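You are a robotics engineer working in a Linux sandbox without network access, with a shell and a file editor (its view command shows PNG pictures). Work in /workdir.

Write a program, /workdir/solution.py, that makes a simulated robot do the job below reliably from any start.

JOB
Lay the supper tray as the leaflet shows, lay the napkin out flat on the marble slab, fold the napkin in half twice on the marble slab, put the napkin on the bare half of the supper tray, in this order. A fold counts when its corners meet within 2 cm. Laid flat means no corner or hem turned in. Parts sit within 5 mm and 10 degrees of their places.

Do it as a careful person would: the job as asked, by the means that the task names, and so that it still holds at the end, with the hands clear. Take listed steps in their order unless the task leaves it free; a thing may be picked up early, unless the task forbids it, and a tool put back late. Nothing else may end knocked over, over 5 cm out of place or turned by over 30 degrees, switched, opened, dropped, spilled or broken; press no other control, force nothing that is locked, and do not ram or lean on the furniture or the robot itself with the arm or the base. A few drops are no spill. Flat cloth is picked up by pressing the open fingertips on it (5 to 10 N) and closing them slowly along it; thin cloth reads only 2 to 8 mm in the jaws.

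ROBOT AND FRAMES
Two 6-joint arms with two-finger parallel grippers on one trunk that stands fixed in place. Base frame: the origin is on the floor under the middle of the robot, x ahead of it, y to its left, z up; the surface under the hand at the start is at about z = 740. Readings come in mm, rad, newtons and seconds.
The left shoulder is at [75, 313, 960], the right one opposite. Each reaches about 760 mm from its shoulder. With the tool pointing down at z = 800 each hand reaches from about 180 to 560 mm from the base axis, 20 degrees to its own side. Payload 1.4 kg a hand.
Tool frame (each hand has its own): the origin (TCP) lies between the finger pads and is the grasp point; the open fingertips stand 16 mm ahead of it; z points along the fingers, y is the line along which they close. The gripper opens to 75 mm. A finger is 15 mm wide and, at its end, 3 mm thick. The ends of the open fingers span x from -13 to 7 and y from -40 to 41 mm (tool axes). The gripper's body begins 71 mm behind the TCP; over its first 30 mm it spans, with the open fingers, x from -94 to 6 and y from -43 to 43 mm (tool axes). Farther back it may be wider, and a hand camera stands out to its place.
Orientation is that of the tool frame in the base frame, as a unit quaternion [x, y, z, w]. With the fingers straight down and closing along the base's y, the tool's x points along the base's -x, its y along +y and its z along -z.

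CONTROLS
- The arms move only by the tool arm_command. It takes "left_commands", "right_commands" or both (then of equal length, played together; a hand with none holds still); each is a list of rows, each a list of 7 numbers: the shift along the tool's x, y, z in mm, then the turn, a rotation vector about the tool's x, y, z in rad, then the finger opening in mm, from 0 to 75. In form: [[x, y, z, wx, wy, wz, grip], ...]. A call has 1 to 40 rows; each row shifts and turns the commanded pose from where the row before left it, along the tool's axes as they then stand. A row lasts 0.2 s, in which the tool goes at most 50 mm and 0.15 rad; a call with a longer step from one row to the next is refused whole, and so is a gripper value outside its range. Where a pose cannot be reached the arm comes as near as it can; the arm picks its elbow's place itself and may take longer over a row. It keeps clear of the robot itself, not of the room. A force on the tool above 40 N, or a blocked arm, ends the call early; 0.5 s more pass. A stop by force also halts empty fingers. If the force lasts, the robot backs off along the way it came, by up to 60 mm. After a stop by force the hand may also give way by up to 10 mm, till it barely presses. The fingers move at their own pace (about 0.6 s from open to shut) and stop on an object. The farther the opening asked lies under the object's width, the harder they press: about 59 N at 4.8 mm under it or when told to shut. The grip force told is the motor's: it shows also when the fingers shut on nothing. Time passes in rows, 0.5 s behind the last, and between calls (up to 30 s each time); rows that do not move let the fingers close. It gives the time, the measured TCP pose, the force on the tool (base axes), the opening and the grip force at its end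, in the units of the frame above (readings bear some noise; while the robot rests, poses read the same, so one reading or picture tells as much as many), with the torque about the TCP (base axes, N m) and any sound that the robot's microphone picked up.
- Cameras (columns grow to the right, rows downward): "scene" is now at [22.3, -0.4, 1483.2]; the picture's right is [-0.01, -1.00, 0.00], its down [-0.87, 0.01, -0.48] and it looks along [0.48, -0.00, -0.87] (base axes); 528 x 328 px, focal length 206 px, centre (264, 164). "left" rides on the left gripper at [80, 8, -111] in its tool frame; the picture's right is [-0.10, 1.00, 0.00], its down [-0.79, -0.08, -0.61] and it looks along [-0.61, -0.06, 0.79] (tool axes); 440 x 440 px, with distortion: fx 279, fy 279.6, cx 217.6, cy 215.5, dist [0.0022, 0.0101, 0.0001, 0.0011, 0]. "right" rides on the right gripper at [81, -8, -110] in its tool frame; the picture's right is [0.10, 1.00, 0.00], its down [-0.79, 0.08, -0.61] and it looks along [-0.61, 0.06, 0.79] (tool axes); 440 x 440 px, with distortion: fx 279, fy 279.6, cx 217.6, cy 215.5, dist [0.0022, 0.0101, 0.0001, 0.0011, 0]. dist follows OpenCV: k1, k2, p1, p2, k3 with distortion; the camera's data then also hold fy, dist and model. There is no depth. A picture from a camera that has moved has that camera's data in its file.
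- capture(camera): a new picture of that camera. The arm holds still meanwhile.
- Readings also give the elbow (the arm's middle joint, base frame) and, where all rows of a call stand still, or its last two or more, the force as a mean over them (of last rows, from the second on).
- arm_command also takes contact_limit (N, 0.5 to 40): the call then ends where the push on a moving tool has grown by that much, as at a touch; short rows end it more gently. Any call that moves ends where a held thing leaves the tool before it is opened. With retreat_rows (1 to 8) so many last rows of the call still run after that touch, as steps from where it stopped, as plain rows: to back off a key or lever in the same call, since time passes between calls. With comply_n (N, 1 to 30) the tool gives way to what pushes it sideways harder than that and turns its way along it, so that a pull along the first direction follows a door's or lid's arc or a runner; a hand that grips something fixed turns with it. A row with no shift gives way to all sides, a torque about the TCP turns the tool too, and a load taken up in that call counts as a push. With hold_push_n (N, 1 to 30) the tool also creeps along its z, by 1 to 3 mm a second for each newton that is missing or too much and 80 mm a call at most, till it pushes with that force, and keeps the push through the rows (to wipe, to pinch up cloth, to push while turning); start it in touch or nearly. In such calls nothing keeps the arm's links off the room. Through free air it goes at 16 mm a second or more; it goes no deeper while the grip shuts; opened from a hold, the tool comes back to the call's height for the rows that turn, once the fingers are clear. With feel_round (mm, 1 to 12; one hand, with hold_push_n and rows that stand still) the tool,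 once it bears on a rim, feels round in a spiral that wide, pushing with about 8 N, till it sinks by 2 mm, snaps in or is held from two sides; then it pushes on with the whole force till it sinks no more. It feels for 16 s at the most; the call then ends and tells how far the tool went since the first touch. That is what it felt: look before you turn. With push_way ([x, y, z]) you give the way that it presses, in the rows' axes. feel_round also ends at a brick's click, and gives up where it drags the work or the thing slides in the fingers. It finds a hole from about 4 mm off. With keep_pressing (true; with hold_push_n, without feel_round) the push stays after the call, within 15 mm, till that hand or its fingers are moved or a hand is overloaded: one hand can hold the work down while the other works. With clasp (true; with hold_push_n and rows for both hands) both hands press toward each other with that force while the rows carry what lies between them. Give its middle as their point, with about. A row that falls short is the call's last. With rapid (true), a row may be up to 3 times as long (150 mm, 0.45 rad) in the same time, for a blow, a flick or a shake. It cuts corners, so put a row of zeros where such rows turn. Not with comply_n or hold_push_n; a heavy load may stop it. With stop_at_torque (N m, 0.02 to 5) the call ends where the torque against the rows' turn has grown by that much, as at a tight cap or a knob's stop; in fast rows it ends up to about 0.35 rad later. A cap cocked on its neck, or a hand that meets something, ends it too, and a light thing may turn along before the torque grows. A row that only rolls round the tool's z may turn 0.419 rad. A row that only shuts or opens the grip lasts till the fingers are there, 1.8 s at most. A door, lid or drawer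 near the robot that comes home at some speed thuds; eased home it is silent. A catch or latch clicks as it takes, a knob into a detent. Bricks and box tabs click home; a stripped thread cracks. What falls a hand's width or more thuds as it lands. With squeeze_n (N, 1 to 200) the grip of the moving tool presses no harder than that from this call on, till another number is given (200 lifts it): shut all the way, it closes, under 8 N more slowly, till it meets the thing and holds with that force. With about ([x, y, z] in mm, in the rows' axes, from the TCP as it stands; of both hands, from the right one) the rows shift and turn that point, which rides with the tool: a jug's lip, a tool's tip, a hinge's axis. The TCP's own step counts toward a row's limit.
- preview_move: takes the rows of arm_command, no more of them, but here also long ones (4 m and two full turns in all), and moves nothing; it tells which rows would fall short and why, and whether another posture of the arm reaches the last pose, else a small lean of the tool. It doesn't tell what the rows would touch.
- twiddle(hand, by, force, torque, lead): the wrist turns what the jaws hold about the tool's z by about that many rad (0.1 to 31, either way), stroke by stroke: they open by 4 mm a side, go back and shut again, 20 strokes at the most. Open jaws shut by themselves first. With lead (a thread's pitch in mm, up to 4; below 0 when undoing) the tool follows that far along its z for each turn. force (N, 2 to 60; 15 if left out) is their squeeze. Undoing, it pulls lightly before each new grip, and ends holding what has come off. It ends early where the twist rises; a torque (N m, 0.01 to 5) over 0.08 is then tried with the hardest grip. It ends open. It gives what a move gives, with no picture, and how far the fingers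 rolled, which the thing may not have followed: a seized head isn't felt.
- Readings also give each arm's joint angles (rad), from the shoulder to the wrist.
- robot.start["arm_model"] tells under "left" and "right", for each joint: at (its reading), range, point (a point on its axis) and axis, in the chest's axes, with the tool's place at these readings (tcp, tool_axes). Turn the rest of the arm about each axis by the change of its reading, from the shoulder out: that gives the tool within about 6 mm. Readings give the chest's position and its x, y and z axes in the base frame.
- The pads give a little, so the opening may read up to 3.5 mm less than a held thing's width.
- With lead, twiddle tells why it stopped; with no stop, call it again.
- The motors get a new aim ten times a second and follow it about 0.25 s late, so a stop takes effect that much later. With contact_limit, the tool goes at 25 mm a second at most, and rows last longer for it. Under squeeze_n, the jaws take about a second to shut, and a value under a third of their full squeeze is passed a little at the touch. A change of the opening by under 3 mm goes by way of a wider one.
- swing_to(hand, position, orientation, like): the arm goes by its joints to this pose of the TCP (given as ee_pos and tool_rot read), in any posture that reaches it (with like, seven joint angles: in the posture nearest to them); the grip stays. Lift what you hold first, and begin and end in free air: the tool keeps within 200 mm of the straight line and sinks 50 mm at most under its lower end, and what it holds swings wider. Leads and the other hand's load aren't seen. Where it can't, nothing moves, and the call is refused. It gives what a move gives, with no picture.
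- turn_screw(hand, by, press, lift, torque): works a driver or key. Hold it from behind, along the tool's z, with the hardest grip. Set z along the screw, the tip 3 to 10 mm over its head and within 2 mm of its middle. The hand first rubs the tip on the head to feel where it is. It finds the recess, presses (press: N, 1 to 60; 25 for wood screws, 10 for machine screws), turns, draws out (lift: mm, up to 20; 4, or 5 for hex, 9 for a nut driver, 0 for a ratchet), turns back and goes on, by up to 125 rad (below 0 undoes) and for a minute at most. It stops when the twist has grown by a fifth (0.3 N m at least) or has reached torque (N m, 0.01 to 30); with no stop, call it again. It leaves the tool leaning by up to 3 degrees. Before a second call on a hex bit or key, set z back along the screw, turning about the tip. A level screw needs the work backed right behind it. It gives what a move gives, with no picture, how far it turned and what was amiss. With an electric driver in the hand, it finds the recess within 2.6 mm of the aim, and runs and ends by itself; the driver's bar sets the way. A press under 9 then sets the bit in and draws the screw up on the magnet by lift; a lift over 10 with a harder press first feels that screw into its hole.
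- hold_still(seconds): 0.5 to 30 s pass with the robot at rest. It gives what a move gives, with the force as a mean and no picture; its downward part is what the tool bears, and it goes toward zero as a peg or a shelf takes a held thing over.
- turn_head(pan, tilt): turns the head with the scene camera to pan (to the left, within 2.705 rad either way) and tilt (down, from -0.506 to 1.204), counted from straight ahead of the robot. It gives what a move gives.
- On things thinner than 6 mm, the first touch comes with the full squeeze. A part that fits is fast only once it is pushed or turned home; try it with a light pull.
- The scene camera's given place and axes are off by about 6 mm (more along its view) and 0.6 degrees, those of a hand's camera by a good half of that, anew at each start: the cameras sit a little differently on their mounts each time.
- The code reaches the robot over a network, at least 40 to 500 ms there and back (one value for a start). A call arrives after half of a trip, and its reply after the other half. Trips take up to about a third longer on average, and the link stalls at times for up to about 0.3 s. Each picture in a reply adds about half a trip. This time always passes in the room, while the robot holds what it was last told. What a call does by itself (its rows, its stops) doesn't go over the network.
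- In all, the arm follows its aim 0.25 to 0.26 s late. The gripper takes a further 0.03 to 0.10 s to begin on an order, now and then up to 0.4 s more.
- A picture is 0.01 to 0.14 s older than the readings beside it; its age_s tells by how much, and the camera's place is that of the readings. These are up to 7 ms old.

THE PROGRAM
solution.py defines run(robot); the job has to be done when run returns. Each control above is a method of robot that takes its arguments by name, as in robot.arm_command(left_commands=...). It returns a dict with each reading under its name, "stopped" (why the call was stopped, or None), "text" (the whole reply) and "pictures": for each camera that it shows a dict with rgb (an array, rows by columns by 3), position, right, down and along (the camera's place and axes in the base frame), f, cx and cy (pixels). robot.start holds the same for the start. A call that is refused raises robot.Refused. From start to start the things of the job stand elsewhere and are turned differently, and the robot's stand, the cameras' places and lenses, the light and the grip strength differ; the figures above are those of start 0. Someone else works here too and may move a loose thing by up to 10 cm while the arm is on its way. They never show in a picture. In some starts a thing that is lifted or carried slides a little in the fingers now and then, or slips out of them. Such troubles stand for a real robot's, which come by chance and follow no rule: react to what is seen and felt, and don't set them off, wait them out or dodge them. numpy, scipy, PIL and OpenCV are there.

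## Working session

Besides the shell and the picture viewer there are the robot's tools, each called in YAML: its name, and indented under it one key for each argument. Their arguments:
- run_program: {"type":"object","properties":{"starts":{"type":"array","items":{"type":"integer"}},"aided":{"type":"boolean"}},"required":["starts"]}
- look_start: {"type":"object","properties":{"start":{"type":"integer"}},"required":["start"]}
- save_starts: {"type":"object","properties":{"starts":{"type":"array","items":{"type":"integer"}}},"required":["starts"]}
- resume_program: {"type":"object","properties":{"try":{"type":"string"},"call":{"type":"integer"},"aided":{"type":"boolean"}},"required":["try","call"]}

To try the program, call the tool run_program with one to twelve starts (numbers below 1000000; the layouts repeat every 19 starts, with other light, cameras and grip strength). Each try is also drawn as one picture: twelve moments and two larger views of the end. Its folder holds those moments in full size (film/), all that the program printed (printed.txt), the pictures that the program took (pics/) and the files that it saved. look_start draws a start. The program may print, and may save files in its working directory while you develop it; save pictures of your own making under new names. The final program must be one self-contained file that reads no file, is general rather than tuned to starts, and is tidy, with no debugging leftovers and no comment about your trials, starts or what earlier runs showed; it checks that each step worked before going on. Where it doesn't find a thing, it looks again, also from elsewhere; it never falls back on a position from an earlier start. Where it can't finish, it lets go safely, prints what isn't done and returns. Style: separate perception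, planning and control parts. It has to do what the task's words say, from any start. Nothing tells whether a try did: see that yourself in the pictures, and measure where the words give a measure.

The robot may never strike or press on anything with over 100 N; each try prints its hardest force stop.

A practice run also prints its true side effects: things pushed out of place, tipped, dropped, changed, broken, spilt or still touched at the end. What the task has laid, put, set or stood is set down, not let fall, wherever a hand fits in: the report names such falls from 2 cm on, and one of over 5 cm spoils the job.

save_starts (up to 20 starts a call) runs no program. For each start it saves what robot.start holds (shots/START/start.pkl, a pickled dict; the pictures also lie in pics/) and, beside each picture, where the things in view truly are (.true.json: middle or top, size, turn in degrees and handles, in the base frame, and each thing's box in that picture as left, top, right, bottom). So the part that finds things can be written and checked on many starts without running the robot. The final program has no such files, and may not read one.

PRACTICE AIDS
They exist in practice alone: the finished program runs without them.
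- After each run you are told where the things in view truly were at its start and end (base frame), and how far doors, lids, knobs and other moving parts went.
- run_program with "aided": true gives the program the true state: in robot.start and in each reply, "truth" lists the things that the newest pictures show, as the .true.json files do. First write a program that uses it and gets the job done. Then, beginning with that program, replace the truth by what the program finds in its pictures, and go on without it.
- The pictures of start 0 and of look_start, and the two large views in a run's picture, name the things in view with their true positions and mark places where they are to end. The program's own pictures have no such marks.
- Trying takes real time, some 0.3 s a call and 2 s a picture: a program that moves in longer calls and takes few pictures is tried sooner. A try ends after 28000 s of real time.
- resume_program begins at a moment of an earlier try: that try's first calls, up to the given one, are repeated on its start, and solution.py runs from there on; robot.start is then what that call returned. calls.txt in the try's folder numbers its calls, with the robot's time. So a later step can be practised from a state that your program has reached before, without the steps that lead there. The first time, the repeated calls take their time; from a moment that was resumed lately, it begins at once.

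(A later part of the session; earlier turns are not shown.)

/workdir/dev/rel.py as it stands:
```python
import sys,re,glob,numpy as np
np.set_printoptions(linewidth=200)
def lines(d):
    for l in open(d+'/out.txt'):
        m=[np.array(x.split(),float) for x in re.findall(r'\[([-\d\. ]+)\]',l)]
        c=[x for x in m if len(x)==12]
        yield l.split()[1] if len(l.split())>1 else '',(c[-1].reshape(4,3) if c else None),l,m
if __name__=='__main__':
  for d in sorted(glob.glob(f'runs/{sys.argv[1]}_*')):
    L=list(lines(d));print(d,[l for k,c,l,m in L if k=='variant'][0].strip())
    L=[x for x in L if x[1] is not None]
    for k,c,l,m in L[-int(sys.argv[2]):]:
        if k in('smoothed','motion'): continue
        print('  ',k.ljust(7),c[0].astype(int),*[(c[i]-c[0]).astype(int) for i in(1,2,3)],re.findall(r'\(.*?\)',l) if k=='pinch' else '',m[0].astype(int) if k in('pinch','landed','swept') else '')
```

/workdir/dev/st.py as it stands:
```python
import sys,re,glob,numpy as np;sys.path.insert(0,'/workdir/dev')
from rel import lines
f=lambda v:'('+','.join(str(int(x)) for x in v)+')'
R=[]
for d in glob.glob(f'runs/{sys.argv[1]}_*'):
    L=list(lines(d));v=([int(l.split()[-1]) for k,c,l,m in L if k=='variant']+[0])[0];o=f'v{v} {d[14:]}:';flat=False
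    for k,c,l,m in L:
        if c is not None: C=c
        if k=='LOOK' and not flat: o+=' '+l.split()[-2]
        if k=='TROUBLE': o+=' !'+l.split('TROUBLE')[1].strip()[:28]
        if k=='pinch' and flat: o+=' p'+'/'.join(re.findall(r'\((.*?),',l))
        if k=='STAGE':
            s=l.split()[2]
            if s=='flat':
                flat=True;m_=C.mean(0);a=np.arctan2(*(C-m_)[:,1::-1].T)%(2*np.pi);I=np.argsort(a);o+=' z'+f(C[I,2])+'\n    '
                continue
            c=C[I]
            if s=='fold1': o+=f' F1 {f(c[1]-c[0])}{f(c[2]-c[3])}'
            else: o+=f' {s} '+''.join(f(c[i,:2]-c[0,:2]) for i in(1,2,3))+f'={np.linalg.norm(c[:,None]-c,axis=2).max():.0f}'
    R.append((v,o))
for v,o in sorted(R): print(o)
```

```bash
cd /workdir; python3 dev/st.py 049 | cut -c1-420; grep -h "ASIDE\|CHECK" runs/049_*/out.txt | cut -c1-200 | sed 's/np.float..//g'
```

```text
v0 412: 0.32 0.45 0.88 0.97 0.97 z(1,13,1,9)
     p1.6/1.9 F1 (3,4,0)(10,0,5) p2.8 fold2 (3,5)(12,2)(0,-1)=16 ironed (3,5)(13,4)(9,6)=14 stretched (2,5)(12,4)(7,5)=13 p2.5 tray (2,4)(13,-2)(9,0)=18
v1 406: 0.32 0.46 0.86 0.94 0.96 z(3,14,1,9)
     p1.7/2.0 F1 (3,9,0)(17,11,6) p2.6 fold2 (4,8)(3,6)(-17,-9)=28 ironed (5,8)(7,8)(-10,12)=18 stretched (4,8)(6,6)(-12,10)=19 !stroke a hand was stopped !stroke the napkin can't be r even (3,6)(5,8)(-25,10)=30 !stroke a hand was stopped !stroke the napkin can't be r even (3,6)(4,9)(-12,10)=17 !stroke a hand was stopped !stroke the napkin can't be r even (2,6)(-9,6)(-26,12)=29 p2.4 !the napkin can't be carried  tray
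v2 416: !the bottle slipped [None, No !the bottle slipped [None, No 0.32 !a hand was stopped ['stopped 0.33 0.94 0.97 0.97 z(3,12,1,15)
     p1.6/1.7 F1 (-1,0,1)(2,2,0) p2.1 fold2 (0,1)(-7,-2)(-5,-26)=28 ironed (-1,1)(-4,15)(-4,-21)=36 stretched (-1,1)(-3,12)(0,-18)=30 !stroke a hand was stopped !stroke the napkin can't be r even (0,1)(-1,13)(3,-38)=51 even (-2,-1)(-2,13)(1,-22)=35 even (-3,-1)(-3,11)(3,-17)=30 p2.3 tray (-3,0)(-4,10)(12,-47)=60
v3 407: 0.32 0.46 0.82 !the fingers closed on nothin 0.86 0.95 z(5,15,1,17)
     p1.9/1.9 F1 (6,-8,35)(-45,19,-9) p2.2/1.9 F1 (15,2,0)(42,-5,0) p6.7 !the cloth is wedged between  p4.1 fold2 (20,3)(25,23)(-12,-12)=51 ironed (21,7)(19,18)(-10,-14)=45 stretched (14,1)(13,29)(-16,-10)=49 p2.2 !the napkin can't be carried  tray (1,43)(-44,65)(41,101)=109 p1.9 tray (136,217)(112,194)(123,244)=273 !the napkin can't be reached  tray (136,217)(112,194)(123,244)=273 !the napkin can't be reached  tray 
v4 408: !the shaker doesn't go into i 0.32 0.42 0.75 0.93 0.94 z(5,11,5,17)
     p1.7/1.7 F1 (9,-5,2)(3,1,2) p2.4 fold2 (10,-5)(-8,13)(-7,-17)=30 ironed (9,-6)(-8,15)(0,-6)=27 stretched (9,-5)(-9,15)(0,-6)=27 !stroke a hand was stopped !stroke the napkin can't be r even (9,-3)(-8,15)(16,-35)=55 !stroke a hand was stopped !stroke the napkin can't be r even (10,-3)(-7,9)(23,-57)=74 !stroke a hand was stopped !stroke the napkin can't be r even (7,0)(-19,9)(28,-56)=83 p2.4 !the napkin can't be c
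v5 413: 0.32 0.44 0.88 0.96 0.96 z(6,16,1,10)
     p1.7/2.0 F1 (-1,12,0)(27,16,-8) p6.4 !the cloth is wedged between  p3.2 fold2 (-2,11)(3,3)(-12,1)=19 ironed (-1,11)(6,6)(-6,4)=13 stretched (-2,11)(5,5)(-7,3)=15 p2.3 !the napkin can't be carried  tray (3,18)(0,40)(-18,47)=50 p2.0 tray (-8,117)(43,271)(21,274)=275 !the napkin can't be reached  tray (-8,117)(43,271)(21,274)=275 !the napkin can't be reached  tray (-8,117)(43,271)(21,274)=275
v6 409: 0.32 0.45 0.86 0.94 0.95 z(1,13,1,12)
     p1.6/1.6 F1 (-4,3,2)(3,-3,1) p2.3 fold2 (-3,-1)(-3,-30)(-2,-22)=31 ironed (-4,-1)(-1,-6)(5,-22)=23 stretched (-4,-2)(-1,-7)(8,-22)=23 even (-4,-1)(-4,2)(7,-13)=19 even (-4,-2)(-2,3)(7,-11)=17 even (-5,-1)(-2,0)(5,-6)=13 p2.7 !the napkin can't be carried  tray (-5,-1)(2,2)(12,-15)=22 !the napkin can't be reached  tray (-5,-1)(2,2)(12,-15)=22 !the napkin can't be reached  tray (-5,-1)(2,2)(12,-15)=22 !the napkin c
v7 410: 0.32 0.45 0.92 0.94 0.95 z(4,2,5,9)
     p1.9/1.6 F1 (-4,-3,12)(2,-2,4) p2.1 fold2 (1,-3)(2,-3)(-8,-17)=19 ironed (1,-4)(3,-5)(-3,-15)=16 stretched (2,-3)(4,-4)(-4,-12)=13 p2.2 !the napkin slipped, or a han tray (-1,-1)(1,-2)(5,-25)=26 !the napkin can't be reached  tray (-1,-1)(1,-2)(5,-25)=26 !the napkin can't be reached  tray (-1,-1)(1,-2)(5,-25)=26
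v8 401: !the spoon has been moved [No 0.32 0.39 0.87 !the fingers closed on nothin 0.89 0.95 0.97 z(5,13,1,13)
     p1.6/2.0 F1 (-5,6,0)(7,3,4) p2.8 fold2 (-6,8)(4,6)(2,-11)=24 ironed (-5,8)(5,6)(6,-9)=20 stretched (-6,8)(5,6)(6,-6)=18 !stroke a hand was stopped !stroke the napkin can't be r even (-6,7)(6,6)(11,-31)=42 p2.0 tray (-6,7)(5,5)(11,-19)=31
v9 402: 0.32 0.44 0.83 0.96 0.96 z(5,13,3,11)
     p1.8/1.8 F1 (-7,9,0)(5,-3,9) p2.5 fold2 (-7,9)(7,3)(-7,-4)=20 ironed (-6,7)(9,5)(1,2)=16 stretched (-6,7)(10,5)(2,3)=18 p2.5 tray (-6,7)(9,0)(1,-1)=18
v10 403: !a straight move is out of re 0.32 0.41 0.94 0.96 z(2,15,1,11)
     p1.7/1.7 F1 (-72,0,6)(35,27,-7) p2.0/2.3 F1 (2,12,0)(46,9,4) p2.9 fold2 (0,14)(20,0)(-22,-14)=44 ironed (1,14)(18,15)(-13,9)=32 stretched (0,14)(18,16)(-9,5)=30 even (0,14)(19,16)(-8,5)=29 p2.6 tray (-1,15)(16,13)(-9,-7)=32
381 ASIDE 7.7 29
416 ASIDE -17.1 34
467 CHECK [((0.64), (0.2)), ((0.48), (0.9)), ((0.41), (1.0)), ((0.57), (1.9))]
488 CHECK [((0.59), (0.5)), ((0.47), (1.5)), ((0.35), (1.6)), ((0.49), (1.7))]
306 ASIDE 5.5 29
338 ASIDE -12.4 33
380 CHECK [((0.44), (4.7)), ((0.37), (1.1)), ((0.32), (2.0)), ((0.39), (8.1))]
407 CHECK [((0.57), (0.8)), ((0.43), (0.6)), ((0.39), (1.4)), ((0.48), (1.3))]
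294 ASIDE 6.0 29
355 ASIDE -17.2 38
404 CHECK [((0.57), (2.1)), ((0.42), (1.5)), ((0.36), (1.7)), ((0.56), (1.3))]
431 CHECK [((0.56), (1.5)), ((0.43), (1.5)), ((0.42), (1.8)), ((0.52), (2.2))]
331 ASIDE 5.3 29
366 ASIDE -5.2 33
442 CHECK [((0.57), (1.4)), ((0.44), (2.1)), ((0.42), (0.7)), ((0.56), (2.2))]
484 CHECK [((0.57), (1.4)), ((0.43), (1.8)), ((0.4), (0.7)), ((0.53), (1.9))]
320 ASIDE 5.2 29
391 ASIDE -15.1 38
426 CHECK [((0.63), (0.5)), ((0.46), (1.4)), ((0.42), (0.6)), ((0.54), (1.8))]
391 ASIDE 5.8 29
423 ASIDE -11.6 37
501 CHECK [((0.64), (1.6)), ((0.48), (1.1)), ((0.31), (0.4)), ((0.41), (1.6))]
280 ASIDE 5.8 29
315 ASIDE -7.2 38
387 CHECK [((0.64), (0.8)), ((0.48), (1.5)), ((0.39), (0.8)), ((0.6), (1.0))]
321 ASIDE 5.6 29
354 ASIDE -10.8 33
393 CHECK [((0.61), (2.0)), ((0.46), (2.0)), ((0.34), (1.2)), ((0.53), (0.7))]
446 CHECK [((0.62), (1.8)), ((0.47), (1.4)), ((0.35), (0.3)), ((0.56), (0.4))]
335 ASIDE 5.7 29
370 ASIDE -10.1 33
409 CHECK [((0.62), (0.6)), ((0.45), (1.3)), ((0.39), (0.8)), ((0.5), (1.0))]
436 CHECK [((0.54), (0.5)), ((0.4), (1.4)), ((0.37), (0.5)), ((0.46), (0.4))]
362 ASIDE 6.1 29
413 ASIDE -21.0 33
451 CHECK [((0.57), (0.6)), ((0.46), (0.9)), ((0.41), (1.7)), ((0.49), (1.4))]
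328 ASIDE 4.6 29
362 ASIDE -11.1 35
430 CHECK [((0.62), (0.7)), ((0.44), (0.8)), ((0.34), (0.2)), ((0.59), (1.0))]
452 CHECK [((0.61), (1.3)), ((0.44), (0.6)), ((0.39), (0.6)), ((0.55), (0.7))]
```

```bash
cd /workdir; cat > dev/t_tr3.py <<'E'
import sys,glob,re,numpy as np
sys.path.insert(0,'/workdir/dev')
from rel import lines
f=lambda v:'('+','.join(str(int(x)) for x in v)+')'
for n in sys.argv[1:2]:
  for d in sorted(glob.glob(f'/workdir/runs/{n}_*')):
    if sys.argv[2:] and d[23:] not in sys.argv[2:]: continue
    I=None;on=False;print(d[14:])
    for k,c,l,m in lines(d):
        if c is not None: C=c
        if k=='STAGE' and 'flat' in l and I is None: I=np.argsort(np.arctan2(*(C-C.mean(0))[:,1::-1].T)%(2*np.pi));continue
        if k=='CHECK': on=True;c=C
        if not on: continue
        if k in('pinch','carried','swept','LOOK'):
            c=c[I];print('  ',k[:5],f(c[0]),*[f(c[i]-c[0]) for i in(1,2,3)],'|',f(m[0]),*re.findall(r'\(.*?\)',l),l.split()[-1][:3])
        elif k in('TROUBLE','STAGE'): print('  ',l.strip()[:110])
E
python3 dev/t_tr3.py 049 401 402 403 408 409 410 412 416 | head -130
```

```text
049_start401
   pinch (439,494,1) (-6,8,0) (6,7,0) (10,-16,0) | (338,371,12) (2.0, -38, 0) 767
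   carri (423,471,1) (-6,7,0) (5,7,0) (11,-16,0) | (338,351,39) 789
   carri (354,259,1) (-7,6,0) (4,8,0) (13,-14,0) | (290,131,47) 797
   carri (330,142,21) (-7,4,-1) (3,6,-1) (15,-12,1) | (289,10,47) 798
   carri (333,92,9) (-5,6,0) (5,5,0) (12,-17,0) | (241,-39,22) 773
   swept (334,92,9) (-6,7,0) (5,5,0) (11,-20,0) | (219,-61,22) 768
   LOOK (334,92,9) (-6,7,0) (5,5,0) (11,-19,0) | (141,155,157,147) 768
   484 STAGE tray [-12.    7.7  -5.6] [141.7 155.6 157.2 147. ]
049_start402
   pinch (453,471,1) (-7,7,0) (9,5,7) (0,2,9) | (344,362,10) (2.5, -44, 0) 766
   carri (446,450,1) (-7,5,0) (10,4,7) (0,1,9) | (346,341,39) 794
   carri (427,225,1) (-8,5,0) (9,5,6) (0,2,8) | (342,128,65) 820
   carri (414,109,23) (-8,3,4) (7,7,6) (-1,4,6) | (342,7,65) 820
   carri (419,58,9) (-7,7,0) (9,0,8) (0,0,10) | (294,-42,22) 777
   swept (419,59,9) (-6,7,0) (9,0,8) (1,-1,10) | (272,-63,21) 767
   LOOK (419,59,9) (-6,7,0) (9,0,8) (1,-1,10) | (192,141,211,152) 767
   403 STAGE tray [ 18.5 -26.3  -7.6] [192.4 141.2 211.8 152.4]
049_start403
   pinch (435,448,1) (0,13,0) (18,13,6) (-9,2,9) | (370,306,14) (2.6, -29, 0) 778
   carri (424,427,1) (0,13,0) (18,14,6) (-9,0,8) | (367,288,41) 804
   carri (380,182,1) (1,13,0) (19,13,6) (-7,-2,6) | (299,65,50) 809
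   carri (355,81,22) (-6,13,-3) (14,17,9) (-7,-9,6) | (301,-56,52) 810
   carri (332,35,9) (-1,16,0) (17,15,6) (-7,-5,3) | (251,-103,24) 784
   swept (330,31,9) (-1,15,0) (15,13,7) (-9,-7,3) | (231,-126,27) 780
   LOOK (330,31,9) (-1,15,0) (16,13,7) (-9,-7,3) | (138,171,178,137) 779
   426 STAGE tray [-3.2 14.  -7.1] [138.8 171.2 178.9 138. ]
049_start408
   pinch (405,478,1) (7,0,0) (-9,11,14) (28,-51,0) | (333,338,12) (2.4, -26, 0) 773
   carri (409,441,1) (8,0,0) (-8,13,10) (24,-53,0) | (333,319,40) 795
   carri (453,189,1) (7,1,0) (-10,11,10) (32,-48,0) | (397,65,48) 804
   carri (507,26,11) (4,-4,-3) (0,13,15) (3,-40,2) | (396,-51,40) 816
   508 TROUBLE the napkin can't be carried there [None, None]
   LOOK (506,19,14) (3,-3,-3) (-3,14,18) (3,-30,2) | (187,187,146,117) 779
   535 STAGE tray [49.3 18.6 -7.2] [187.5 187.3 146.9 117.4]
   535 TROUBLE the napkin can't be reached there [None, None]
   LOOK (506,19,14) (3,-3,-3) (-3,14,18) (3,-30,2) | (180,172,152,131) 779
   539 STAGE tray [50.8  6.6 -7.2] [180.6 172.4 153.  131.4]
   539 TROUBLE the napkin can't be reached there [None, None]
   LOOK (506,19,14) (3,-3,-3) (-3,14,18) (3,-30,2) | (194,185,147,119) 779
   545 STAGE tray [51.5 17.4 -7.2] [194.  185.1 147.5 119.6]
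   545 TROUBLE the napkin can't be reached there [None, None]
   LOOK (506,19,14) (3,-3,-3) (-3,14,18) (3,-30,2) | (182,176,151,130) 779
   549 STAGE tray [51.3  6.1 -7.2] [183.  176.9 151.5 130.8]
049_start409
   pinch (436,382,1) (-5,-2,2) (0,0,3) (8,-13,2) | (334,257,12) (2.7, -39, 0) 775
   carri (427,356,1) (-5,-2,2) (-1,0,3) (9,-13,3) | (334,239,40) 795
   carri (393,122,1) (-6,-2,2) (-1,0,3) (9,-17,3) | (287,31,45) 814
   395 TROUBLE the napkin can't be carried there [None, None]
   LOOK (393,121,1) (-5,-1,2) (2,2,2) (12,-15,3) | (152,106,148,96) 785
   423 STAGE tray [ 44.5 163.2  -5. ] [153.  106.5 148.6  96.8]
   423 TROUBLE the napkin can't be reached there [None, None]
   LOOK (393,121,1) (-5,-1,2) (2,2,2) (12,-15,3) | (151,106,148,93) 785
   427 STAGE tray [ 44.2 163.5  -5. ] [151.9 106.4 148.9  93.1]
   427 TROUBLE the napkin can't be reached there [None, None]
   LOOK (393,121,1) (-5,-1,2) (2,2,2) (12,-15,3) | (150,105,150,94) 785
   431 STAGE tray [ 45.  163.2  -5. ] [150.9 105.7 150.3  94.4]
   431 TROUBLE the napkin can't be reached there [None, None]
   LOOK (393,121,1) (-5,-1,2) (2,2,2) (12,-15,3) | (152,104,147,93) 785
   435 STAGE tray [ 44.2 164.2  -5. ] [152.5 104.8 147.6  93.4]
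049_start410
   pinch (475,371,2) (1,-3,5) (2,-5,5) (-5,-13,4) | (361,254,11) (2.2, -45, 0) 765
   carri (460,355,2) (1,-3,5) (2,-5,6) (-4,-14,4) | (361,234,39) 791
   carri (452,57,2) (1,-3,5) (2,-5,6) (-4,-14,4) | (342,-27,61) 823
   carri (447,-53,21) (-2,-3,7) (1,-4,9) (2,-25,4) | (344,-149,62) 815
   carri (411,-93,11) (0,-1,6) (2,-2,7) (6,-25,3) | (295,-202,24) 785
   swept (410,-95,11) (-1,-1,7) (1,-2,8) (5,-25,4) | (273,-221,19) 772
   408 TROUBLE the napkin slipped, or a hand was stopped [None, None]
   LOOK (410,-95,11) (-1,-1,7) (1,-2,8) (5,-25,4) | (225,75,192,180) 770
   433 STAGE tray [ 34.1 -20.5  -5.4] [225.5  75.9 192.5 180.1]
   433 TROUBLE the napkin can't be reached there [None, None]
   LOOK (410,-95,11) (-1,-1,7) (1,-2,8) (5,-25,4) | (165,127,154,188) 770
   437 STAGE tray [ -9.6 -34.   -5.4] [165.4 127.8 154.6 188.6]
   437 TROUBLE the napkin can't be reached there [None, None]
   LOOK (410,-95,11) (-1,-1,7) (1,-2,8) (5,-25,4) | (135,173,157,146) 770
   441 STAGE tray [  1.4 -30.   -5.4] [135.8 173.8 157.6 146.8]
049_start412
   pinch (443,410,1) (2,5,0) (12,5,0) (6,6,2) | (347,290,15) (2.5, -41, 0) 782
   carri (440,379,1) (2,4,0) (13,4,0) (7,5,2) | (347,271,43) 799
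   carri (404,112,1) (3,4,0) (13,2,0) (8,4,2) | (289,28,46) 813
   carri (397,-13,19) (3,4,1) (15,1,7) (9,2,7) | (292,-95,49) 821
   carri (381,-62,9) (3,4,0) (14,0,12) (9,2,12) | (245,-148,25) 784
   swept (381,-63,9) (2,4,0) (13,-2,12) (9,0,13) | (223,-167,27) 768
   LOOK (381,-63,9) (2,4,0) (13,-2,12) (9,0,13) | (117,207,254,148) 768
   431 STAGE tray [ 28.5 -22.   -6.1] [118.  207.2 254.8 148.1]
049_start416
   pinch (450,358,1) (-3,-1,1) (-4,11,8) (5,-17,0) | (331,242,11) (2.3, -40, 0) 770
   carri (441,333,1) (-3,-1,1) (-5,12,7) (6,-19,0) | (333,222,39) 795
   carri (452,62,1) (-3,-1,1) (-5,11,9) (14,-43,0) | (345,-28,45) 815
   carri (444,-43,21) (-3,0,0) (-4,10,7) (20,-40,6) | (346,-150,48) 815
   carri (419,-93,9) (-2,0,1) (-4,10,7) (12,-46,0) | (297,-197,21) 789
   swept (420,-92,9) (-3,0,1) (-4,10,7) (12,-47,0) | (274,-220,22) 779
   LOOK (420,-92,9) (-3,0,1) (-4,10,7) (12,-47,0) | (145,140,147,157) 779
   447 STAGE tray [ 7.5 -4.  -5.9] [145.5 140.3 147.1 157.5]
```

```bash
cd /workdir; ls dev; wc -l dev/p*.py dev/x_*.py; cat b.sh
```

```text
ba.py
bundle.py
cache.py
devlog.py
ed.py
f1.py
fake.py
fake2.py
fit.py
fit2.py
fl.py
fr.py
g.sh
kin0.py
lag.py
land.py
lays.py
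lg.py
ov.py
oz.py
p0_geometry.py
p1_views.py
p2_things.py
p3_napkin.py
p4_planning.py
p5_a_itemplan.py
p5_clothplan.py
p6_control.py
p7_hands.py
p8_items.py
p9_cloth.py
p9z_job.py
pv.py
pz.py
reg.py
reg2.py
rel.py
resid.py
sets.py
st.py
stiff.py
stops.py
sv.py
t_drag.py
t_even.py
t_fan.py
t_find.py
t_gap.py
t_hang.py
t_hold.py
t_items.py
t_m.py
t_m2.py
t_m3.py
t_mot.py
t_mot2.py
t_p2.py
t_plan.py
t_plan2.py
t_prof.py
t_seat.py
t_st.py
t_table.py
t_top.py
t_top2.py
t_top3.py
t_tr.py
t_tr2.py
t_tr3.py
t_tray.py
t_tray2.py
t_ver.py
t_ver2.py
t_w.py
t_y.py
t_y2.py
vw.py
wp.py
wq.py
x_base.py
x_cal.py
x_close.py
x_cloth.py
x_clothlib.py
x_f2.py
x_full.py
x_hang.py
x_items.py
x_lib2.py
x_meas.py
x_pin.py
x_prev.py
x_shuf.py
   284 dev/p0_geometry.py
   271 dev/p1_views.py
   325 dev/p2_things.py
   224 dev/p3_napkin.py
   127 dev/p4_planning.py
    89 dev/p5_a_itemplan.py
   111 dev/p5_clothplan.py
   178 dev/p6_control.py
   178 dev/p7_hands.py
   242 dev/p8_items.py
   343 dev/p9_cloth.py
    57 dev/p9z_job.py
    14 dev/pv.py
    21 dev/pz.py
    77 dev/x_base.py
    45 dev/x_cal.py
    19 dev/x_close.py
     3 dev/x_cloth.py
    75 dev/x_clothlib.py
     9 dev/x_f2.py
     4 dev/x_full.py
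    38 dev/x_hang.py
     8 dev/x_items.py
    56 dev/x_lib2.py
    24 dev/x_meas.py
    40 dev/x_pin.py
     6 dev/x_prev.py
    21 dev/x_shuf.py
  2889 total
cd /workdir/dev; cat p[0-9]*.py x_base.py "$@" devlog.py > ../solution.py; python3 -m py_compile ../solution.py; date
rm -rf /workdir/tmp/lock*
```

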